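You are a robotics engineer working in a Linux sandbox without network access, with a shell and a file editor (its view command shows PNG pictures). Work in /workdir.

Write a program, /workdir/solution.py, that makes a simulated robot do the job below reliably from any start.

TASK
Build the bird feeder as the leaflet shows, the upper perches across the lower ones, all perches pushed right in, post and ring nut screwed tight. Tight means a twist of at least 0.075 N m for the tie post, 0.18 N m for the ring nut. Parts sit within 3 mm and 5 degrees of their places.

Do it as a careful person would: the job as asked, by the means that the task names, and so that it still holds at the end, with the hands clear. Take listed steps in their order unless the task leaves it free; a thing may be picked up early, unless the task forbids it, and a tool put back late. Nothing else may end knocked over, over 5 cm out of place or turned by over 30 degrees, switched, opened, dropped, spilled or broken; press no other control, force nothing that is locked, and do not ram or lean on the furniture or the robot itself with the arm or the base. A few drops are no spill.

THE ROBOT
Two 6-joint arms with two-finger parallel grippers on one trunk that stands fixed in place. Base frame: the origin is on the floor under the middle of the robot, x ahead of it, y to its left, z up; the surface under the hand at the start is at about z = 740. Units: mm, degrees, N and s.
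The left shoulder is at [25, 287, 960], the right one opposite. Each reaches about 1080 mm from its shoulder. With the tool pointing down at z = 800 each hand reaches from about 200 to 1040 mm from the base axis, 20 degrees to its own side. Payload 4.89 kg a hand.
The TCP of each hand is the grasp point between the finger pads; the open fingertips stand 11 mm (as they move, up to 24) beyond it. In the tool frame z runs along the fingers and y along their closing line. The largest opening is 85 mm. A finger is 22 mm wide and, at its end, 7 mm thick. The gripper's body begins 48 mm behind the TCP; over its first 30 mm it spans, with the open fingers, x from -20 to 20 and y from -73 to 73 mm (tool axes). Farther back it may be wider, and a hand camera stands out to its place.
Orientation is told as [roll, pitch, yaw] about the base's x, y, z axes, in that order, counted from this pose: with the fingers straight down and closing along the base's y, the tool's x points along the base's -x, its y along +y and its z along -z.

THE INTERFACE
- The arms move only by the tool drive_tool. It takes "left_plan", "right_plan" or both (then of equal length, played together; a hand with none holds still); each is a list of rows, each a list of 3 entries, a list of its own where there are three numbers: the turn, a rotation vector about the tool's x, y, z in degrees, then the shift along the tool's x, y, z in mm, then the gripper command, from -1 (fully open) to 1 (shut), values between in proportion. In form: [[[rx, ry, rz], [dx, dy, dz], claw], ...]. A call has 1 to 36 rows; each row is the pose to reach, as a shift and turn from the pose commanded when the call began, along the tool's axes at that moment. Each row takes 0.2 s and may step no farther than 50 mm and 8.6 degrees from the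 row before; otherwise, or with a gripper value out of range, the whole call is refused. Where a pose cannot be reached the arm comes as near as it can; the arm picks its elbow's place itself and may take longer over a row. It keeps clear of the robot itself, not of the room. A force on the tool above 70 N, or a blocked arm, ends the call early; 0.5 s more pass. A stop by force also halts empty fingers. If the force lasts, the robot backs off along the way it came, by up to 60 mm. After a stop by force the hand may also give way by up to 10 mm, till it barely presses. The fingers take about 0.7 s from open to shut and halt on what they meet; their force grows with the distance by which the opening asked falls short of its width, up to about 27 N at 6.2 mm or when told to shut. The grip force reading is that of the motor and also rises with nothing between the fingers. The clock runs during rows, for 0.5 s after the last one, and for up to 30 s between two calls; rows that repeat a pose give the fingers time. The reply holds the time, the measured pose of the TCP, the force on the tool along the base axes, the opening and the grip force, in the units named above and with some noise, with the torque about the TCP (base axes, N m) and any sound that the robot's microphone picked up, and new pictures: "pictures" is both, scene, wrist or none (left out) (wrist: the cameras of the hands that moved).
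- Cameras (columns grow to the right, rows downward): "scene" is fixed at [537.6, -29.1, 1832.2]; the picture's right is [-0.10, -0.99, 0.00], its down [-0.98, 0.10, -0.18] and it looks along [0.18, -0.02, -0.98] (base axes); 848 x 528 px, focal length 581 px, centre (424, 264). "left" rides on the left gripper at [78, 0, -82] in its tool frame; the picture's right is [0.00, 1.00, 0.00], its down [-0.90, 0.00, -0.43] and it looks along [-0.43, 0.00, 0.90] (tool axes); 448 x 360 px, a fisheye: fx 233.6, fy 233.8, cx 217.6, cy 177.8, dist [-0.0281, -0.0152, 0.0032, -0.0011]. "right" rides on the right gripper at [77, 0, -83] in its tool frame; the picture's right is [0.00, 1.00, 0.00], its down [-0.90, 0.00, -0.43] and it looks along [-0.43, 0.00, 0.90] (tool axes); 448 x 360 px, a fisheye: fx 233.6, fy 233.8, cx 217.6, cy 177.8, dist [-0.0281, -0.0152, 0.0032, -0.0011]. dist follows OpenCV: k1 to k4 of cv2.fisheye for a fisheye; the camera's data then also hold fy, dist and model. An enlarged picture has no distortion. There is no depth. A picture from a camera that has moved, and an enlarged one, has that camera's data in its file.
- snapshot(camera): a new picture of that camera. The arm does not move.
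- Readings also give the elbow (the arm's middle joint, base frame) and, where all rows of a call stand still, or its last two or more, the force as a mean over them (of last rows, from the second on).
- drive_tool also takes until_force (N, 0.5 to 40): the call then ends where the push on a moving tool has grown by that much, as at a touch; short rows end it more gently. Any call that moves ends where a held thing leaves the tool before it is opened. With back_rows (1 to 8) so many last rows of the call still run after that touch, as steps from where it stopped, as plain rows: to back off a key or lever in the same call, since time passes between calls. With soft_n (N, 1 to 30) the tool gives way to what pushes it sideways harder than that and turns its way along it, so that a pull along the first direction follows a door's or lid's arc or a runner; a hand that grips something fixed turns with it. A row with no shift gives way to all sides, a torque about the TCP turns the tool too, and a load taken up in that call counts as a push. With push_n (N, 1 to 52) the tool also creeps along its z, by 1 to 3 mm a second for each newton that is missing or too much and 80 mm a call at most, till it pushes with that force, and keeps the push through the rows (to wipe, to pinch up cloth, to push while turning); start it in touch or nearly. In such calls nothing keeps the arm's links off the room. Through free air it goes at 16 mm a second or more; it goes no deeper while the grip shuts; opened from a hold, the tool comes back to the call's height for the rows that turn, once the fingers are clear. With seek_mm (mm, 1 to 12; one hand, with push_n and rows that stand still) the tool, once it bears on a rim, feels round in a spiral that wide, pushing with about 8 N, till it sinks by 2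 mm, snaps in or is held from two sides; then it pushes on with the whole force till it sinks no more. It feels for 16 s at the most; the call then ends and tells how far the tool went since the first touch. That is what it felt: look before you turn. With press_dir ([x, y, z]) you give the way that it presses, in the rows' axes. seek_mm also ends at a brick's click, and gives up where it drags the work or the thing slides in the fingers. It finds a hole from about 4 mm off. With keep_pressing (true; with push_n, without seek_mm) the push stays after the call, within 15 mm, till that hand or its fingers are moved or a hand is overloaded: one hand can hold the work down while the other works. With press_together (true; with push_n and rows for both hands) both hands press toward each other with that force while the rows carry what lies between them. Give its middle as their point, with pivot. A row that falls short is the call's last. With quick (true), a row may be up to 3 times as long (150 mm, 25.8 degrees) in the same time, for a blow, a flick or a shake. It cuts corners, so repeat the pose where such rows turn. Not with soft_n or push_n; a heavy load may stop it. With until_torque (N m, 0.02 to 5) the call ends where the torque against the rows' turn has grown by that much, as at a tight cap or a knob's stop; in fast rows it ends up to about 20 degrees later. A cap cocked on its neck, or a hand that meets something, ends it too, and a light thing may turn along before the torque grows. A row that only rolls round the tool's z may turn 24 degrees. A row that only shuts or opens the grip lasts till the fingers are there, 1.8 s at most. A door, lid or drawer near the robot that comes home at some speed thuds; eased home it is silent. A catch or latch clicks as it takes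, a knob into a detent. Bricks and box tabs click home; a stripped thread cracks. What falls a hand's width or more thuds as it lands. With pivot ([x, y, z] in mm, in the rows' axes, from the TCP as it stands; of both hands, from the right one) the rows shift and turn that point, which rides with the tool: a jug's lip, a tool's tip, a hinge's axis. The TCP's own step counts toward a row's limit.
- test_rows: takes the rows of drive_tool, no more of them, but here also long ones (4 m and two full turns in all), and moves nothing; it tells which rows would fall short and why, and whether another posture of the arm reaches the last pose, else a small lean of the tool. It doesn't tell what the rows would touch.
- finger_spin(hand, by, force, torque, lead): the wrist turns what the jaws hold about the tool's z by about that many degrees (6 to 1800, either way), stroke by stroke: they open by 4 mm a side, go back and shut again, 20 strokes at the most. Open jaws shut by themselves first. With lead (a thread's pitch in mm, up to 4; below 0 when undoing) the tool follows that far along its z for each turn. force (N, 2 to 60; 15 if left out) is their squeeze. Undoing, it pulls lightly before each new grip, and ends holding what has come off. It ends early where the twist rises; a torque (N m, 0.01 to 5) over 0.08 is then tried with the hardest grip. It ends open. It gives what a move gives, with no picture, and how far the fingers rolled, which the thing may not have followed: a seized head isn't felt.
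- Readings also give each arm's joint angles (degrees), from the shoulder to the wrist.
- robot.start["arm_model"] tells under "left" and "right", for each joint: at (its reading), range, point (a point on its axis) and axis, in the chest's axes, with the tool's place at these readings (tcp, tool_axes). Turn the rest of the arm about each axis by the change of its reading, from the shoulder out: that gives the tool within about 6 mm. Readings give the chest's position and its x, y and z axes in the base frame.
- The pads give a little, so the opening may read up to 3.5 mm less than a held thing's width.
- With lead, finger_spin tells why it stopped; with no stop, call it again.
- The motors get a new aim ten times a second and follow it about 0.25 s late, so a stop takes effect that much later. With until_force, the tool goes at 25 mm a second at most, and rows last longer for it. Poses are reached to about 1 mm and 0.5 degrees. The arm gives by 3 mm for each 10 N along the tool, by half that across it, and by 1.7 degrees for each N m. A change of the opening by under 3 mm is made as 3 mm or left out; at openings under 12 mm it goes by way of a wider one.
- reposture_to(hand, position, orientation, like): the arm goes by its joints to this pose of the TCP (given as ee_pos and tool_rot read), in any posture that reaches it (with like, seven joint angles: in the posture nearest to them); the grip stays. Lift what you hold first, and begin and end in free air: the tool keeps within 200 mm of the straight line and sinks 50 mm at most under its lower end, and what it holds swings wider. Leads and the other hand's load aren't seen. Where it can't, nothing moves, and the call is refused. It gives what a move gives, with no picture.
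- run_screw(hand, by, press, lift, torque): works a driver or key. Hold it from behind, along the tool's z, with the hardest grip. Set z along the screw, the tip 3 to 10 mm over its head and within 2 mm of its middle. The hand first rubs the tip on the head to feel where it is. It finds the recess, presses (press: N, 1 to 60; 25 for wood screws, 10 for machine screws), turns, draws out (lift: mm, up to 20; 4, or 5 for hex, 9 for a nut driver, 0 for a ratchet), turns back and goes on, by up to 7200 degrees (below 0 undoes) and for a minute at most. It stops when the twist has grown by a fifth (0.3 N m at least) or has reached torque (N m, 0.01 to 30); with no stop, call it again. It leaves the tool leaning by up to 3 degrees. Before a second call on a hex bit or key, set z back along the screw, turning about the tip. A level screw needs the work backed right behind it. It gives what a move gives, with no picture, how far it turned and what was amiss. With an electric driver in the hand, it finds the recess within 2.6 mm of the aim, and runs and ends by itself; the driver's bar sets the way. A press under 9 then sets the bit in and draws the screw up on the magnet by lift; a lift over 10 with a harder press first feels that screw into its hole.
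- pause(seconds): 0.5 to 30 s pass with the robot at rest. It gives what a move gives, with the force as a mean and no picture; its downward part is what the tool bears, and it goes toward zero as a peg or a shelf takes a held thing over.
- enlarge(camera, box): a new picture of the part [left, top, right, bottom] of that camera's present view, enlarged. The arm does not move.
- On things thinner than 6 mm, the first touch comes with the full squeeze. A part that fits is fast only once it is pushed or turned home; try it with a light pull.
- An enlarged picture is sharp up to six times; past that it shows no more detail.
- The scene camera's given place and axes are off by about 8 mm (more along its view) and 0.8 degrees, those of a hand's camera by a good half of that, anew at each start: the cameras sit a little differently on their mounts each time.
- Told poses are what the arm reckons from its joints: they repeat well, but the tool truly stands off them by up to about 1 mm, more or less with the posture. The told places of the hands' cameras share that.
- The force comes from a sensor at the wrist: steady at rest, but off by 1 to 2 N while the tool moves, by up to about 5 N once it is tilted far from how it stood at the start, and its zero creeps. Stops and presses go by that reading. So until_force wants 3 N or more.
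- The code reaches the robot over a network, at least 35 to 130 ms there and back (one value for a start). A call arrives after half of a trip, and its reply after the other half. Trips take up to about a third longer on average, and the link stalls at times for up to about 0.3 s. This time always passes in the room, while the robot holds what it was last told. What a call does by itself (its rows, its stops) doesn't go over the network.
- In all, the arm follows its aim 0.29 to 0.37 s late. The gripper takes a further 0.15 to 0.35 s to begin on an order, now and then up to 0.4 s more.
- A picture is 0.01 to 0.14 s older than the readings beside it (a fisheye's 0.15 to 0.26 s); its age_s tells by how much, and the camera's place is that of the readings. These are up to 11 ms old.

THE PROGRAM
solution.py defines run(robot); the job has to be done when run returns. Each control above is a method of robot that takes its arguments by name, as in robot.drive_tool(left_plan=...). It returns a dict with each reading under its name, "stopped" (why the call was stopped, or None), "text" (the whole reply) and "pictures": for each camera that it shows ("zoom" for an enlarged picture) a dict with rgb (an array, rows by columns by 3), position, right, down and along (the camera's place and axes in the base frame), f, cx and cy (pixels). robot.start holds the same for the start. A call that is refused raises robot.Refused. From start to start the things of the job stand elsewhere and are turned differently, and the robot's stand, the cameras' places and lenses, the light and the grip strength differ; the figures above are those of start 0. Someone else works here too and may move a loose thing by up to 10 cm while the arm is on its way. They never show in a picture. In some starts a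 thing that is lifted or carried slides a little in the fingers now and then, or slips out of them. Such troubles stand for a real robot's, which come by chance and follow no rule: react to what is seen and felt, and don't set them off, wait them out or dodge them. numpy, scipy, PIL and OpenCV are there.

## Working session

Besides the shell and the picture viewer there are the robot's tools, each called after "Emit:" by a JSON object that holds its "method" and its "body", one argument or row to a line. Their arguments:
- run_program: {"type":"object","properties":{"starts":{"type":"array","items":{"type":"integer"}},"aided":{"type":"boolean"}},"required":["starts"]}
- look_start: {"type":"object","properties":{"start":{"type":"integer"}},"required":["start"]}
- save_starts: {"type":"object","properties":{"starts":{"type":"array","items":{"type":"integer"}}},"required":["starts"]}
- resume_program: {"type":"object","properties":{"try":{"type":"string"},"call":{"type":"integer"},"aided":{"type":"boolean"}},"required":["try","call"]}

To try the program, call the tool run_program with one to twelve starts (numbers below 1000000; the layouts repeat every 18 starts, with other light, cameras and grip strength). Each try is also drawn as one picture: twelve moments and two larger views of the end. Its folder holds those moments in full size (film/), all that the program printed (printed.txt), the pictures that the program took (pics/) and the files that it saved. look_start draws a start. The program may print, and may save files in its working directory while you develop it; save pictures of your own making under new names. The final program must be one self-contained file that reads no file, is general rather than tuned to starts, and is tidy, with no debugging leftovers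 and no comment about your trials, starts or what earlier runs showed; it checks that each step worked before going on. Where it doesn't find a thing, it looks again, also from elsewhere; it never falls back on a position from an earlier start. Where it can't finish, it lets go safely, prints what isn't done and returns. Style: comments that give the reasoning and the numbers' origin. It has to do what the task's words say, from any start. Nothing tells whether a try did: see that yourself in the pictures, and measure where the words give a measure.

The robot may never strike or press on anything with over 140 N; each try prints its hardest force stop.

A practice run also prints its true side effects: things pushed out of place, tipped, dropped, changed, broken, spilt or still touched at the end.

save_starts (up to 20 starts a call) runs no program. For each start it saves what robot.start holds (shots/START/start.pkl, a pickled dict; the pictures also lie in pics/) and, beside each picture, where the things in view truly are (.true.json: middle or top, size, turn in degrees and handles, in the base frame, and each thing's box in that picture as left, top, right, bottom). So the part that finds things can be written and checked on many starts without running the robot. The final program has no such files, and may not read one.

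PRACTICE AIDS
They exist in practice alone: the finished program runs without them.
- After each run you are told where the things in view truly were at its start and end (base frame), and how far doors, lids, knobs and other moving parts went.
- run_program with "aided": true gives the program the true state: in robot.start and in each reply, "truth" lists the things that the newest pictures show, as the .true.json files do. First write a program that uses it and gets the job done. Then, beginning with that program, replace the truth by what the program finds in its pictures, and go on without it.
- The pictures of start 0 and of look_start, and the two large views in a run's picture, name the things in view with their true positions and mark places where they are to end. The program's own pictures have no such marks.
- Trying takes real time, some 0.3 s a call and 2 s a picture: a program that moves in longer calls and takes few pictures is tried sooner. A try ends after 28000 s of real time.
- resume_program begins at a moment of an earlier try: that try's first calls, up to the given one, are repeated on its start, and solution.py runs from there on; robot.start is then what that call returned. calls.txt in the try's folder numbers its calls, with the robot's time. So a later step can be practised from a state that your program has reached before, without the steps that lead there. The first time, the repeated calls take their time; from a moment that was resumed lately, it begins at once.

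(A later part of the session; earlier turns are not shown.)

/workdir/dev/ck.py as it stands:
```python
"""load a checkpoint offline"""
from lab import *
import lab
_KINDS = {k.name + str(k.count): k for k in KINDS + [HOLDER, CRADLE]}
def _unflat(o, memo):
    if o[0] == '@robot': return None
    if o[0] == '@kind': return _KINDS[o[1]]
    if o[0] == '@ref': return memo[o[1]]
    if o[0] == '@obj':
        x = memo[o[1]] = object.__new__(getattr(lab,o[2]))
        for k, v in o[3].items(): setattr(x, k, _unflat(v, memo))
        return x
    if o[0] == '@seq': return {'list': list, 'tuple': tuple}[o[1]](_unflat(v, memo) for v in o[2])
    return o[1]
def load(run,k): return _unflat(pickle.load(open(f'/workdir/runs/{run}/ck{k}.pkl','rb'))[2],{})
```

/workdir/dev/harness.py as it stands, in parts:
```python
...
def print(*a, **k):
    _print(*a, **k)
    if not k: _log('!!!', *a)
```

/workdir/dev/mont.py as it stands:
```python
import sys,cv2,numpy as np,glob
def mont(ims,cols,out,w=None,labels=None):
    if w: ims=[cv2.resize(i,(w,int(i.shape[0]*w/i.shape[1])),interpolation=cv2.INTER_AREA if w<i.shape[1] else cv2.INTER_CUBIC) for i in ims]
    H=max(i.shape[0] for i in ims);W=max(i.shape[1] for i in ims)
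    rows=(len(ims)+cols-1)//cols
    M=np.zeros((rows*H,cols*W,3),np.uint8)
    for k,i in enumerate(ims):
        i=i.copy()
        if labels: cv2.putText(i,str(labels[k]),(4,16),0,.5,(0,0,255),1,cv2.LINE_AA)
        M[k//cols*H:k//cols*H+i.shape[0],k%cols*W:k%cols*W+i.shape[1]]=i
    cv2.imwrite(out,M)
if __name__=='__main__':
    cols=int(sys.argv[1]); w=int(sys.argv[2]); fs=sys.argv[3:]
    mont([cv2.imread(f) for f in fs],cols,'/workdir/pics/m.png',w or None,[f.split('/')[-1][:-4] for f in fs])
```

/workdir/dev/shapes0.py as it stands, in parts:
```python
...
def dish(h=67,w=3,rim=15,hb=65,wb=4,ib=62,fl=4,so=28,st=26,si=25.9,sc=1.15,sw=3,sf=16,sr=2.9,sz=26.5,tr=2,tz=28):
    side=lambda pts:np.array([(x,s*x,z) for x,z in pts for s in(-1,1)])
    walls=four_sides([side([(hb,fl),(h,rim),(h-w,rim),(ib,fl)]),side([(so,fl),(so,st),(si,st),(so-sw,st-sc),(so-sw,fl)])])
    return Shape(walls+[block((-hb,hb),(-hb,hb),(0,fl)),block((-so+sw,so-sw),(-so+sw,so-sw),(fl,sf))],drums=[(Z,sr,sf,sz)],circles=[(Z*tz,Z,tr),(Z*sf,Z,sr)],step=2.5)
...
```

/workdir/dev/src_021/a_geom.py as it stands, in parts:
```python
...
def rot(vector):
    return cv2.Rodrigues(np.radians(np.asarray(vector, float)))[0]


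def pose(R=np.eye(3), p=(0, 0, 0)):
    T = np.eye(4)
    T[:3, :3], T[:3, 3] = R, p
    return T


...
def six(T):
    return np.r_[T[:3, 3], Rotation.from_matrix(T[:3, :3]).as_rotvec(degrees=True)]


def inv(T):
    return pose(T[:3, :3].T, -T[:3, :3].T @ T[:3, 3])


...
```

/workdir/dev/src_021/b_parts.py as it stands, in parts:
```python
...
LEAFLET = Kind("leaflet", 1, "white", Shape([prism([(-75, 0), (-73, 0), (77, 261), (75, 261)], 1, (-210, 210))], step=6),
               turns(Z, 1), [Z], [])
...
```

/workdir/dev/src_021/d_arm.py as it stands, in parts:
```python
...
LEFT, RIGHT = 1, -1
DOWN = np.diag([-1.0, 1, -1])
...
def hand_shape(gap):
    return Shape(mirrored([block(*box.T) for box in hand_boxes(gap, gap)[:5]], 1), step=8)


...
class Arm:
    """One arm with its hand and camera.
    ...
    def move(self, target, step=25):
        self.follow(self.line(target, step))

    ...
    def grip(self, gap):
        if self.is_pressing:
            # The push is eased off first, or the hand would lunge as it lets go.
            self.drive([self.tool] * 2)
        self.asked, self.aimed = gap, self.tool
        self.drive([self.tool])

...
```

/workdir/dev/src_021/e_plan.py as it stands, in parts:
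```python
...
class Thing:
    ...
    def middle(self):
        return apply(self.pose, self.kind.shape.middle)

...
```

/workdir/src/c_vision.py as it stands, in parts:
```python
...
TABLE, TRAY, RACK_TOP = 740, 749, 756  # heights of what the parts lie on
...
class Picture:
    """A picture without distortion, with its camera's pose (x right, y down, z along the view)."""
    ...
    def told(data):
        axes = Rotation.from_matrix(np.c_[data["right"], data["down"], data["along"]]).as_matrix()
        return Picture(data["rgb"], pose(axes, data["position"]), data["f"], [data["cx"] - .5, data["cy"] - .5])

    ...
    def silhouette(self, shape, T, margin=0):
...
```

View /workdir/pics/m.png

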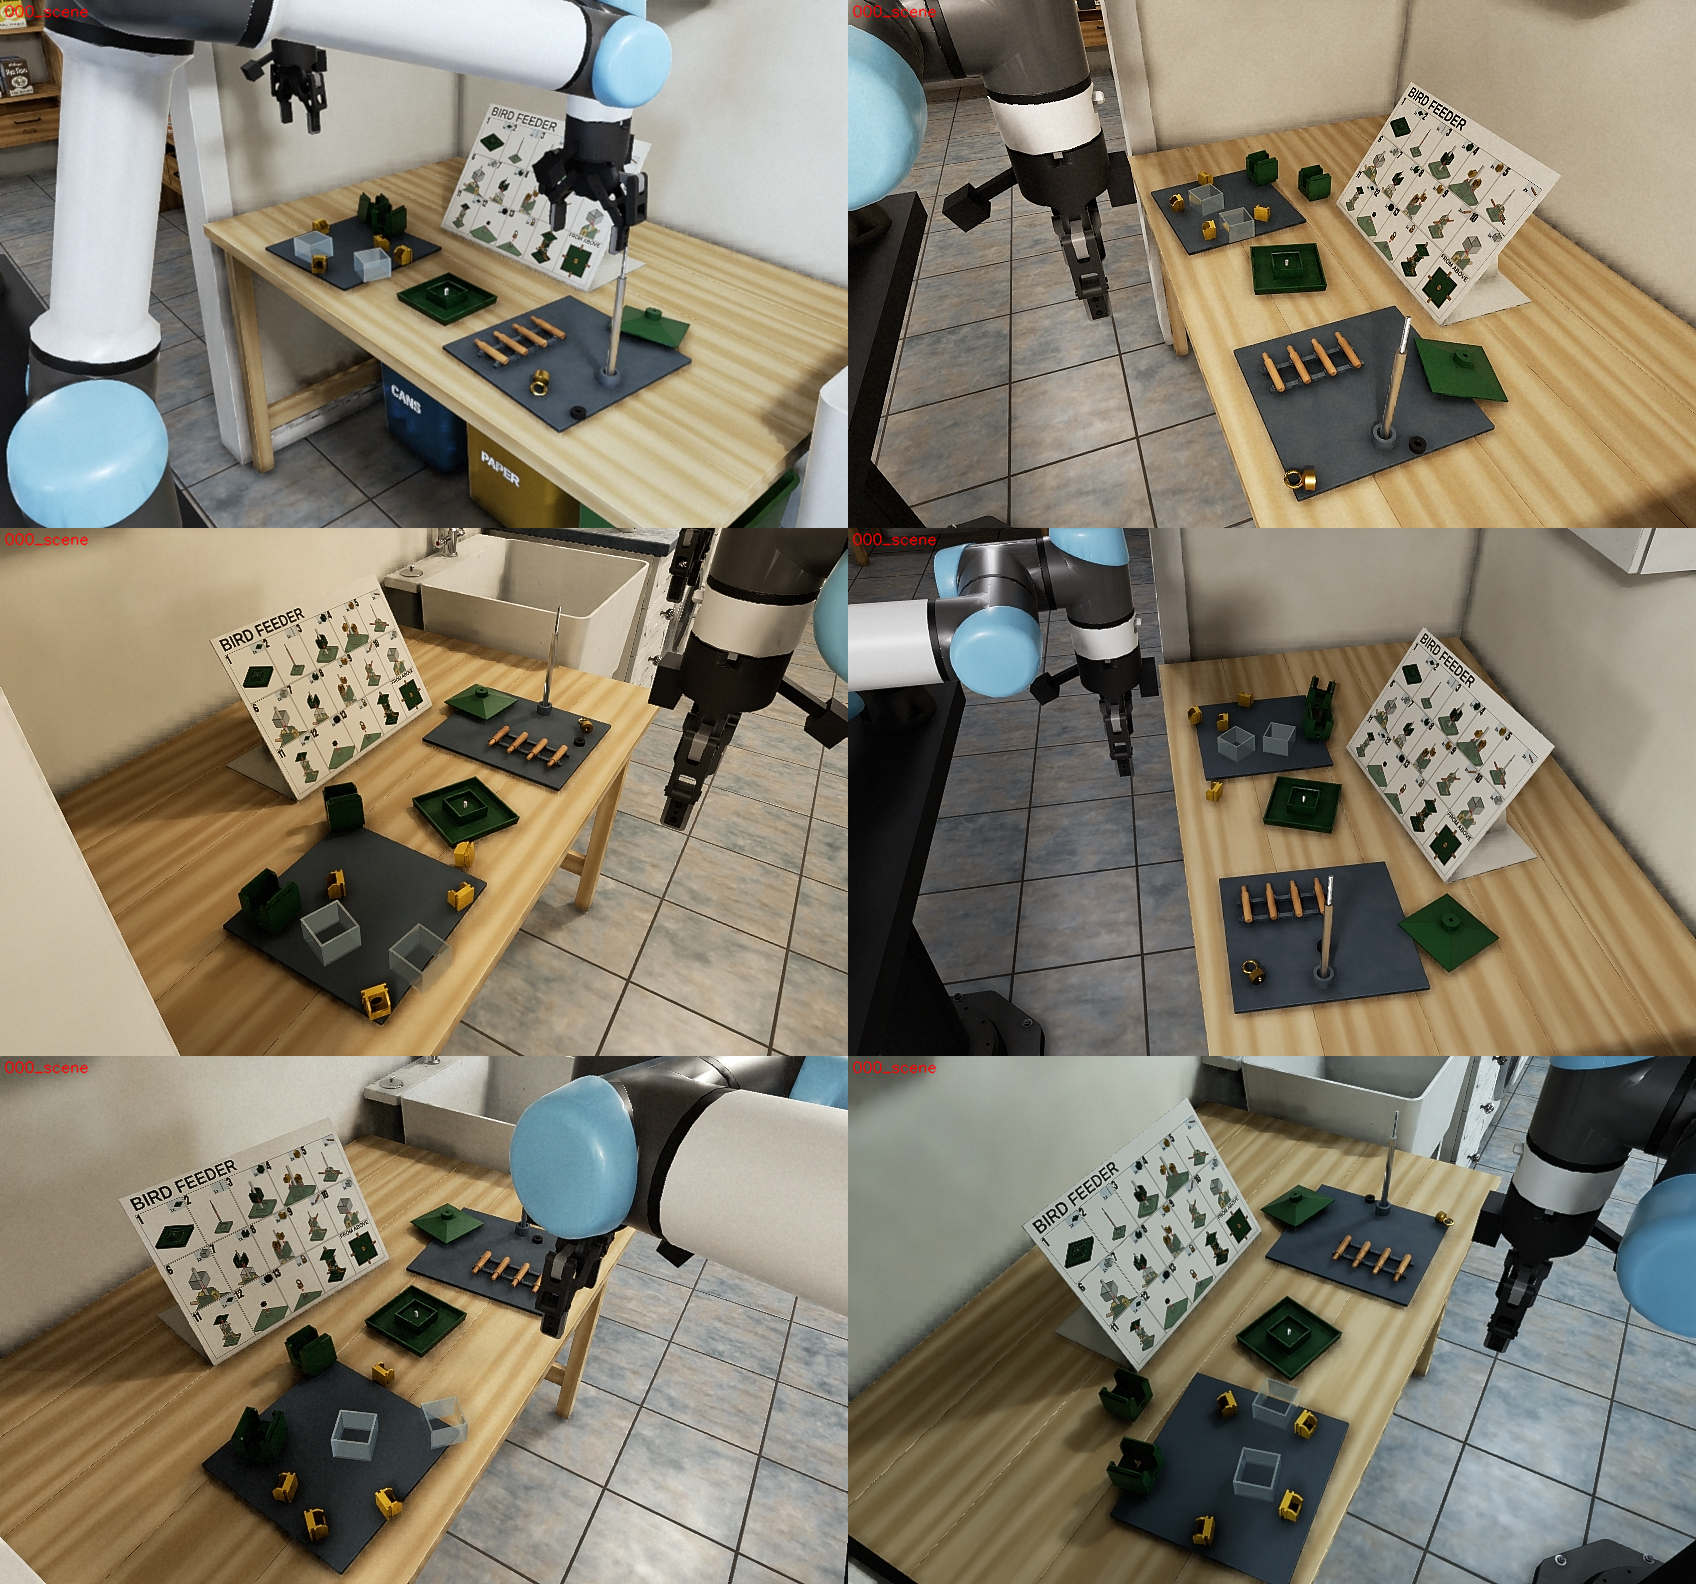

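```bash
cd /workdir; cat > dev/ranges.py <<'E'
from ck import *
L=[];R=[];parts={}
for d in glob.glob('/workdir/shots/*'):
    s=pickle.load(open(d+'/start.pkl','rb')); L.append(s['left_ee_pos']+s['left_tool_rot']); R.append(s['right_ee_pos']+s['right_tool_rot'])
    for t in json.load(open(d+'/pics/000_scene.true.json'))['things']: parts.setdefault(t['name'].rstrip('0123456789 _'),[]).append(t['centre'])
print(np.min(L,0),np.max(L,0)); print(np.min(R,0),np.max(R,0))
for k,v in parts.items(): print(k,len(v),np.min(v,0),np.max(v,0))
for r in sorted(glob.glob('/workdir/runs/0[12]*/ck1.pkl')):
    j=load(r.split('/')[-2],1); print(r.split('/')[-2],j.table.front,j.table.wall,j.table.end,j.dish.middle.round(),[ (t.pose[:3,3].round(),round(six(t.pose)[5])) for t in j.things if t.kind is LEAFLET])
from PIL import Image
import collections
print(collections.Counter(Image.open(f).size for f in glob.glob('/workdir/runs/021_start56/pics/*_zoom.png')))
E
cd dev; python3 ranges.py; python3 mont.py 4 448 ../shots/152/pics/000_left.png ../shots/152/pics/000_right.png ../shots/109/pics/000_left.png ../shots/109/pics/000_right.png ../shots/135/pics/000_left.png ../shots/135/pics/000_right.png ../shots/101/pics/000_left.png ../shots/101/pics/000_right.png
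```

```text
[ 468.2   74.5 1028.2   -0.1   -0.1   -0.1] [ 698.5  355.8 1137.6    0.     0.1    0.1]
[ 464.8 -501.7 1028.1   -0.2   -0.2   -0.2] [ 683.4 -144.5 1136.4    0.2    0.1    0.1]
seed dish 78 [ 762. -134.  754.] [903. 119. 754.]
port collar 156 [839.  21. 772.] [1029.  471.  781.]
feeding port 312 [642. -14. 752.] [924. 452. 763.]
perch 312 [ 660. -340.  762.] [ 905. -118.  762.]
seed tube 156 [658.  32. 760.] [870. 485. 769.]
feeder roof 78 [ 860. -452.  758.] [1056. -206.  767.]
rain washer 78 [ 636. -478.  753.] [ 859. -190.  753.]
tie post 78 [ 762. -495.  866.] [ 877. -278.  866.]
012_start0 576.0 632.0 -648.0 [793.   3. 754.] [(array([ 860., -558.,  739.]), 90)]
015_start0 576.0 632.0 -648.0 [793.   3. 754.] [(array([1092.,  -20.,  745.]), 11)]
018_start36 576.0 632.0 -648.0 [793.   4. 754.] [(array([1093.,  -16.,  738.]), 11)]
018_start37 624.0 632.0 -580.0 [840.  73. 754.] [(array([1109.,   44.,  738.]), -1)]
018_start38 576.0 592.0 -632.0 [777.  -9. 754.] [(array([1060.,   88.,  744.]), -1)]
018_start45 676.0 628.0 -644.0 [854.  11. 754.] [(array([1181.,  -69.,  747.]), -2)]
021_start54 576.0 632.0 -612.0 [792.   3. 754.] [(array([1091.,  -18.,  746.]), 11)]
021_start56 576.0 632.0 -648.0 [779.  -8. 754.] [(array([1061.,   90.,  747.]), -1)]
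021_start57 428.0 676.0 -468.0 [806.   1. 754.] []
021_start63 676.0 632.0 -644.0 [854.  11. 754.] [(array([1184.,  -69.,  742.]), -2)]
021_start64 624.0 532.0 -748.0 [ 817. -131.  754.] [(array([1093.,  -22.,  747.]), 1)]
021_start70 576.0 684.0 -600.0 [822.  45. 754.] [(array([1065.,  -40.,  746.]), 3)]
Counter({(448, 448): 148, (848, 528): 16})
```

View /workdir/pics/m.png

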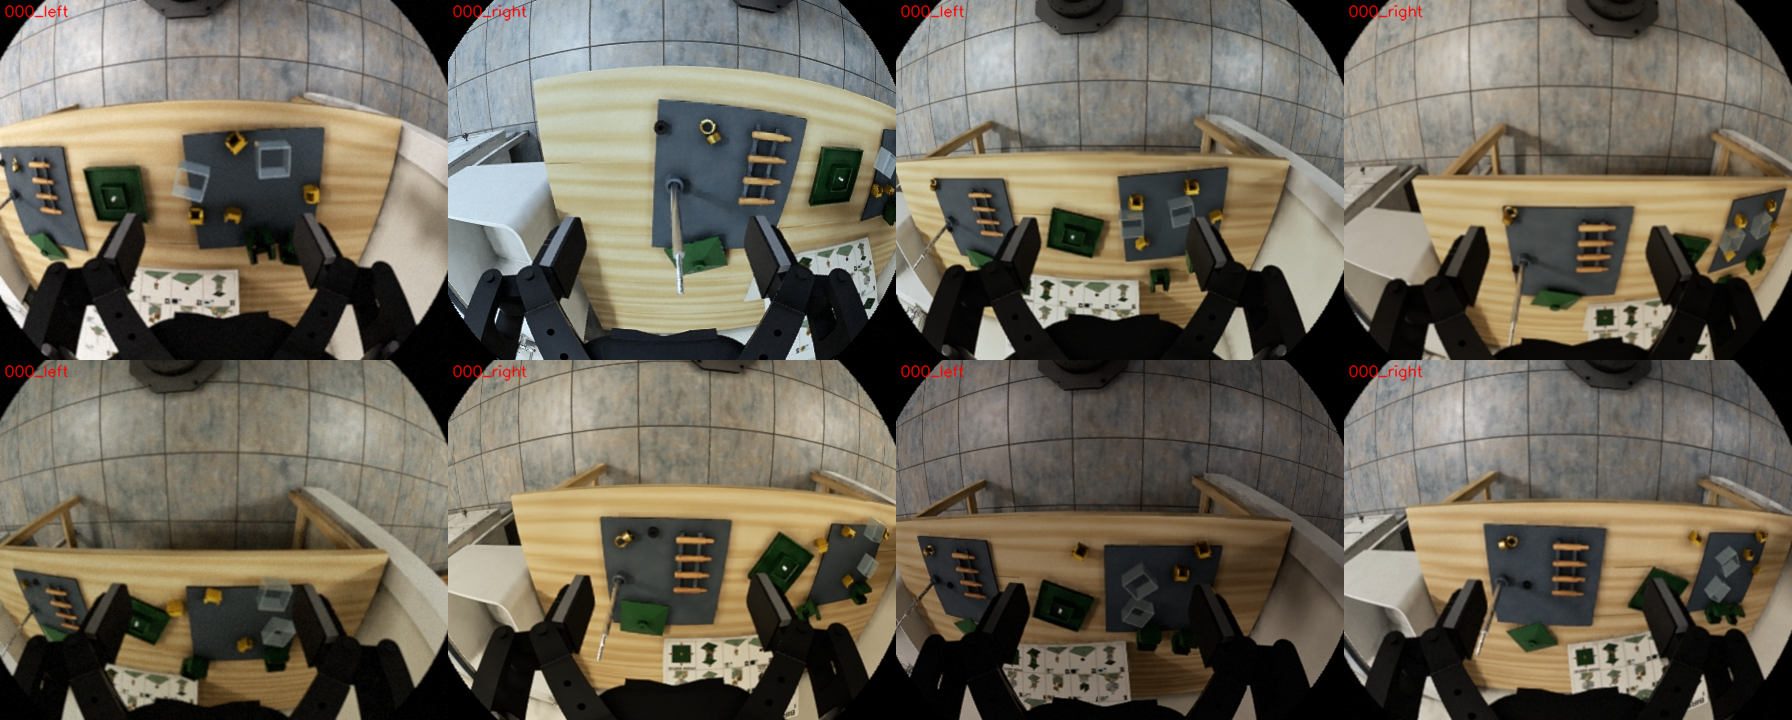

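```bash
cd /workdir; cp -r src dev/src_scene; cat build.py; cat > dev/collect_over.py <<'E'
import pickle
def run(robot):
    arms = Arm(robot, LEFT), Arm(robot, RIGHT)
    out = []
    for arm in arms:
        R = rot(-Y * 10) @ DOWN
        target = pose(R, np.array([640, 240 * arm.side, 1240]) - R @ arm.camera[:3, 3])
        arm.move(target, 40)
    for arm in arms:
        arm.grip(0 if arm.side == LEFT else 85)
        tiles = []
        for u in range(56, 400, 84):
            for v in (48, 132, 216, 300):
                z = robot.enlarge(camera=arm.name, box=[u - 48, v - 48, u + 48, v + 48])["pictures"]["zoom"]
                tiles.append({k: z[k] for k in ("rgb", "position", "right", "down", "along", "f", "cx", "cy")})
        out.append(dict(tiles=tiles, tool=arm.tool, gap=arm.gap))
    pickle.dump(out, open('over.pkl', 'wb'))
E
cat src/a_geom.py src/b_parts.py src/c_vision.py src/d_arm.py dev/collect_over.py > solution.py
```

```text
"""build.py            -> final solution.py
   build.py dev [RUN STEP] [last=N] [keep] [noretry] [extra=file] -> with the harness"""
import sys,glob,pickle
a=sys.argv[1:]
src='\n\n'.join(open(f).read().rstrip('\n')+'\n' for f in sorted(glob.glob('/workdir/src/[a-z]_*.py')))
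if a and a[0]=='dev':
    opt=dict(x.split('=') for x in a if '=' in x); pos=[x for x in a[1:] if '=' not in x and x not in('keep','noretry')]
    res=(pos[0],int(pos[1])) if pos else None
    src+=f"\nRESUME={res!r}\nLAST={opt.get('last')}\nKEEP={'keep' in a}\nROUNDS={opt.get('rounds',10)}\ndef EXTRA(job): pass\n"+open('/workdir/dev/harness.py').read()
    if 'extra' in opt: src+='\n'+open(opt['extra']).read()
    if res: print('resume',res[0],'call',pickle.load(open(f'/workdir/runs/{res[0]}/ck{res[1]}.pkl','rb'))[1])
compile(src,'s','exec'); open('/workdir/solution.py','w').write(src)
```

Emit:
{"method": "run_program", "body": {
  "starts": [135,152]
}}

```text
start 135: the program ran to its end; ended at 10 s after 44 calls; force stops 0; side effects: none; picture: runs/025_start135/film.png
truly, at the start (base frame, mm): seed dish middle [854.0, 10.0, 754.0], turned -118.0 degrees; port collar middle [962.0, 358.0, 781.0], turned -90.0 degrees; feeding port middle [757.0, 395.0, 763.0], turned 144.0 degrees; perch middle [779.0, -212.0, 762.0], turned -92.0 degrees; feeding port middle [759.0, 194.0, 763.0], turned -17.0 degrees; perch middle [821.0, -214.0, 762.0], turned -92.0 degrees; seed tube middle [745.0, 318.0, 769.0], turned -99.0 degrees; port collar middle [1011.0, 142.0, 776.0], turned 51.0 degrees; feeding port middle [919.0, 274.0, 763.0], turned 47.0 degrees; perch middle [863.0, -215.0, 762.0], turned -92.0 degrees; feeding port middle [798.0, 110.0, 755.0], turned 14.0 degrees; perch middle [905.0, -216.0, 762.0], turned -92.0 degrees; seed tube middle [866.0, 348.0, 769.0], turned -110.0 degrees; feeder roof middle [1006.0, -330.0, 767.0], turned 81.0 degrees; rain washer middle [765.0, -296.0, 753.0], turned -154.0 degrees; tie post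 middle [875.0, -375.0, 866.0], turned -92.0 degrees
truly, at the end (base frame, mm): seed dish middle [854.0, 10.0, 754.0], turned -118.0 degrees; port collar middle [962.0, 358.0, 781.0], turned -90.0 degrees; feeding port middle [757.0, 395.0, 763.0], turned 144.0 degrees; perch middle [779.0, -212.0, 762.0], turned -92.0 degrees; feeding port middle [759.0, 194.0, 763.0], turned -17.0 degrees; perch middle [821.0, -214.0, 762.0], turned -92.0 degrees; seed tube middle [745.0, 318.0, 769.0], turned -99.0 degrees; port collar middle [1011.0, 142.0, 776.0], turned 51.0 degrees; feeding port middle [919.0, 274.0, 763.0], turned 47.0 degrees; perch middle [863.0, -215.0, 762.0], turned -92.0 degrees; feeding port middle [798.0, 110.0, 755.0], turned 14.0 degrees; perch middle [905.0, -216.0, 762.0], turned -92.0 degrees; seed tube middle [866.0, 348.0, 769.0], turned -110.0 degrees; feeder roof middle [1006.0, -330.0, 767.0], turned 81.0 degrees; rain washer middle [765.0, -296.0, 753.0], turned -154.0 degrees; tie post middle [875.0, -375.0, 866.0], turned -92.0 degrees

start 152: the program ran to its end; ended at 12 s after 44 calls; force stops 0; side effects: none; picture: runs/025_start152/film.png
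truly, at the start (base frame, mm): seed dish middle [763.0, -71.0, 754.0], turned -89.0 degrees; port collar middle [886.0, 324.0, 776.0], turned -106.0 degrees; feeding port middle [644.0, 179.0, 763.0], turned -133.0 degrees; perch middle [682.0, -268.0, 762.0], turned -94.0 degrees; feeding port middle [750.0, 338.0, 763.0], turned -77.0 degrees; perch middle [724.0, -271.0, 762.0], turned -94.0 degrees; seed tube middle [716.0, 98.0, 769.0], turned 74.0 degrees; port collar middle [867.0, 239.0, 781.0], turned -164.0 degrees; feeding port middle [797.0, 103.0, 763.0], turned -180.0 degrees; perch middle [766.0, -273.0, 762.0], turned -94.0 degrees; feeding port middle [799.0, 177.0, 763.0], turned -14.0 degrees; perch middle [808.0, -276.0, 762.0], turned -94.0 degrees; seed tube middle [673.0, 245.0, 769.0], turned 5.0 degrees; feeder roof middle [960.0, -379.0, 763.0], turned -69.0 degrees; rain washer middle [673.0, -455.0, 753.0], turned -40.0 degrees; tie post middle [771.0, -434.0, 866.0], turned -94.0 degrees
truly, at the end (base frame, mm): seed dish middle [763.0, -71.0, 754.0], turned -89.0 degrees; port collar middle [886.0, 324.0, 776.0], turned -106.0 degrees; feeding port middle [644.0, 179.0, 763.0], turned -133.0 degrees; perch middle [682.0, -268.0, 762.0], turned -94.0 degrees; feeding port middle [750.0, 338.0, 763.0], turned -77.0 degrees; perch middle [724.0, -271.0, 762.0], turned -94.0 degrees; seed tube middle [716.0, 98.0, 769.0], turned 74.0 degrees; port collar middle [867.0, 239.0, 781.0], turned -164.0 degrees; feeding port middle [797.0, 103.0, 763.0], turned -180.0 degrees; perch middle [766.0, -273.0, 762.0], turned -94.0 degrees; feeding port middle [799.0, 177.0, 763.0], turned -14.0 degrees; perch middle [808.0, -276.0, 762.0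], turned -94.0 degrees; seed tube middle [673.0, 245.0, 769.0], turned 5.0 degrees; feeder roof middle [960.0, -379.0, 763.0], turned -69.0 degrees; rain washer middle [673.0, -455.0, 753.0], turned -40.0 degrees; tie post middle [771.0, -434.0, 866.0], turned -94.0 degrees
```

```bash
cd /workdir/dev; cat > o1.py <<'E'
from lab import *
def stitch(tiles):
    eye=tiles[0].eye; f=2.2*(eye[2]-TABLE); size=(2400,1450)
    whole=Picture(np.zeros(size[::-1]+(3,),np.uint8), pose(np.c_[-Y,-X,-Z],eye), f, [1200,1200])
    K=lambda p: np.array([[p.f,0,p.centre[0]],[0,p.f,p.centre[1]],[0,0,1]])@p.camera[:3,:3].T
    tot=np.zeros(size[::-1]+(4,),np.float32)
    for t in tiles:
        w=np.outer(*(np.bartlett(n)**4 for n in t.size[::-1]))[...,None]
        tot+=cv2.warpPerspective((np.dstack([t.rgb,np.ones(t.rgb.shape[:2])])*w).astype(np.float32),K(whole)@np.linalg.inv(K(t)),size)
    whole.rgb=(tot[...,:3]/(tot[...,3:]+1e-20)).round().astype(np.uint8)
    return whole
ims=[]
for s in (135,152):
    for d in pickle.load(open(f'/workdir/runs/025_start{s}/over.pkl','rb')):
        t0=time.time(); p=stitch([Picture.told(t) for t in d['tiles']]); print(time.time()-t0,d['tiles'][5]['f'],d['tiles'][0]['f'])
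        m=p.silhouette(hand_shape(round(d['gap'])),d['tool'],0)
        im=p.rgb[:,:,::-1].copy(); im[m,2]=120
        ims.append(im)
mont(ims,2,'/workdir/pics/m.png',950)
cv2.imwrite('/workdir/pics/m2.png',ims[0][400:1200,700:1900])
E
python3 o1.py
```

```text
0.8567929267883301 857.0 257.5
1.2293212413787842 857.0 257.5
0.6752011775970459 857.0 257.5
0.7196969985961914 857.0 257.5
```

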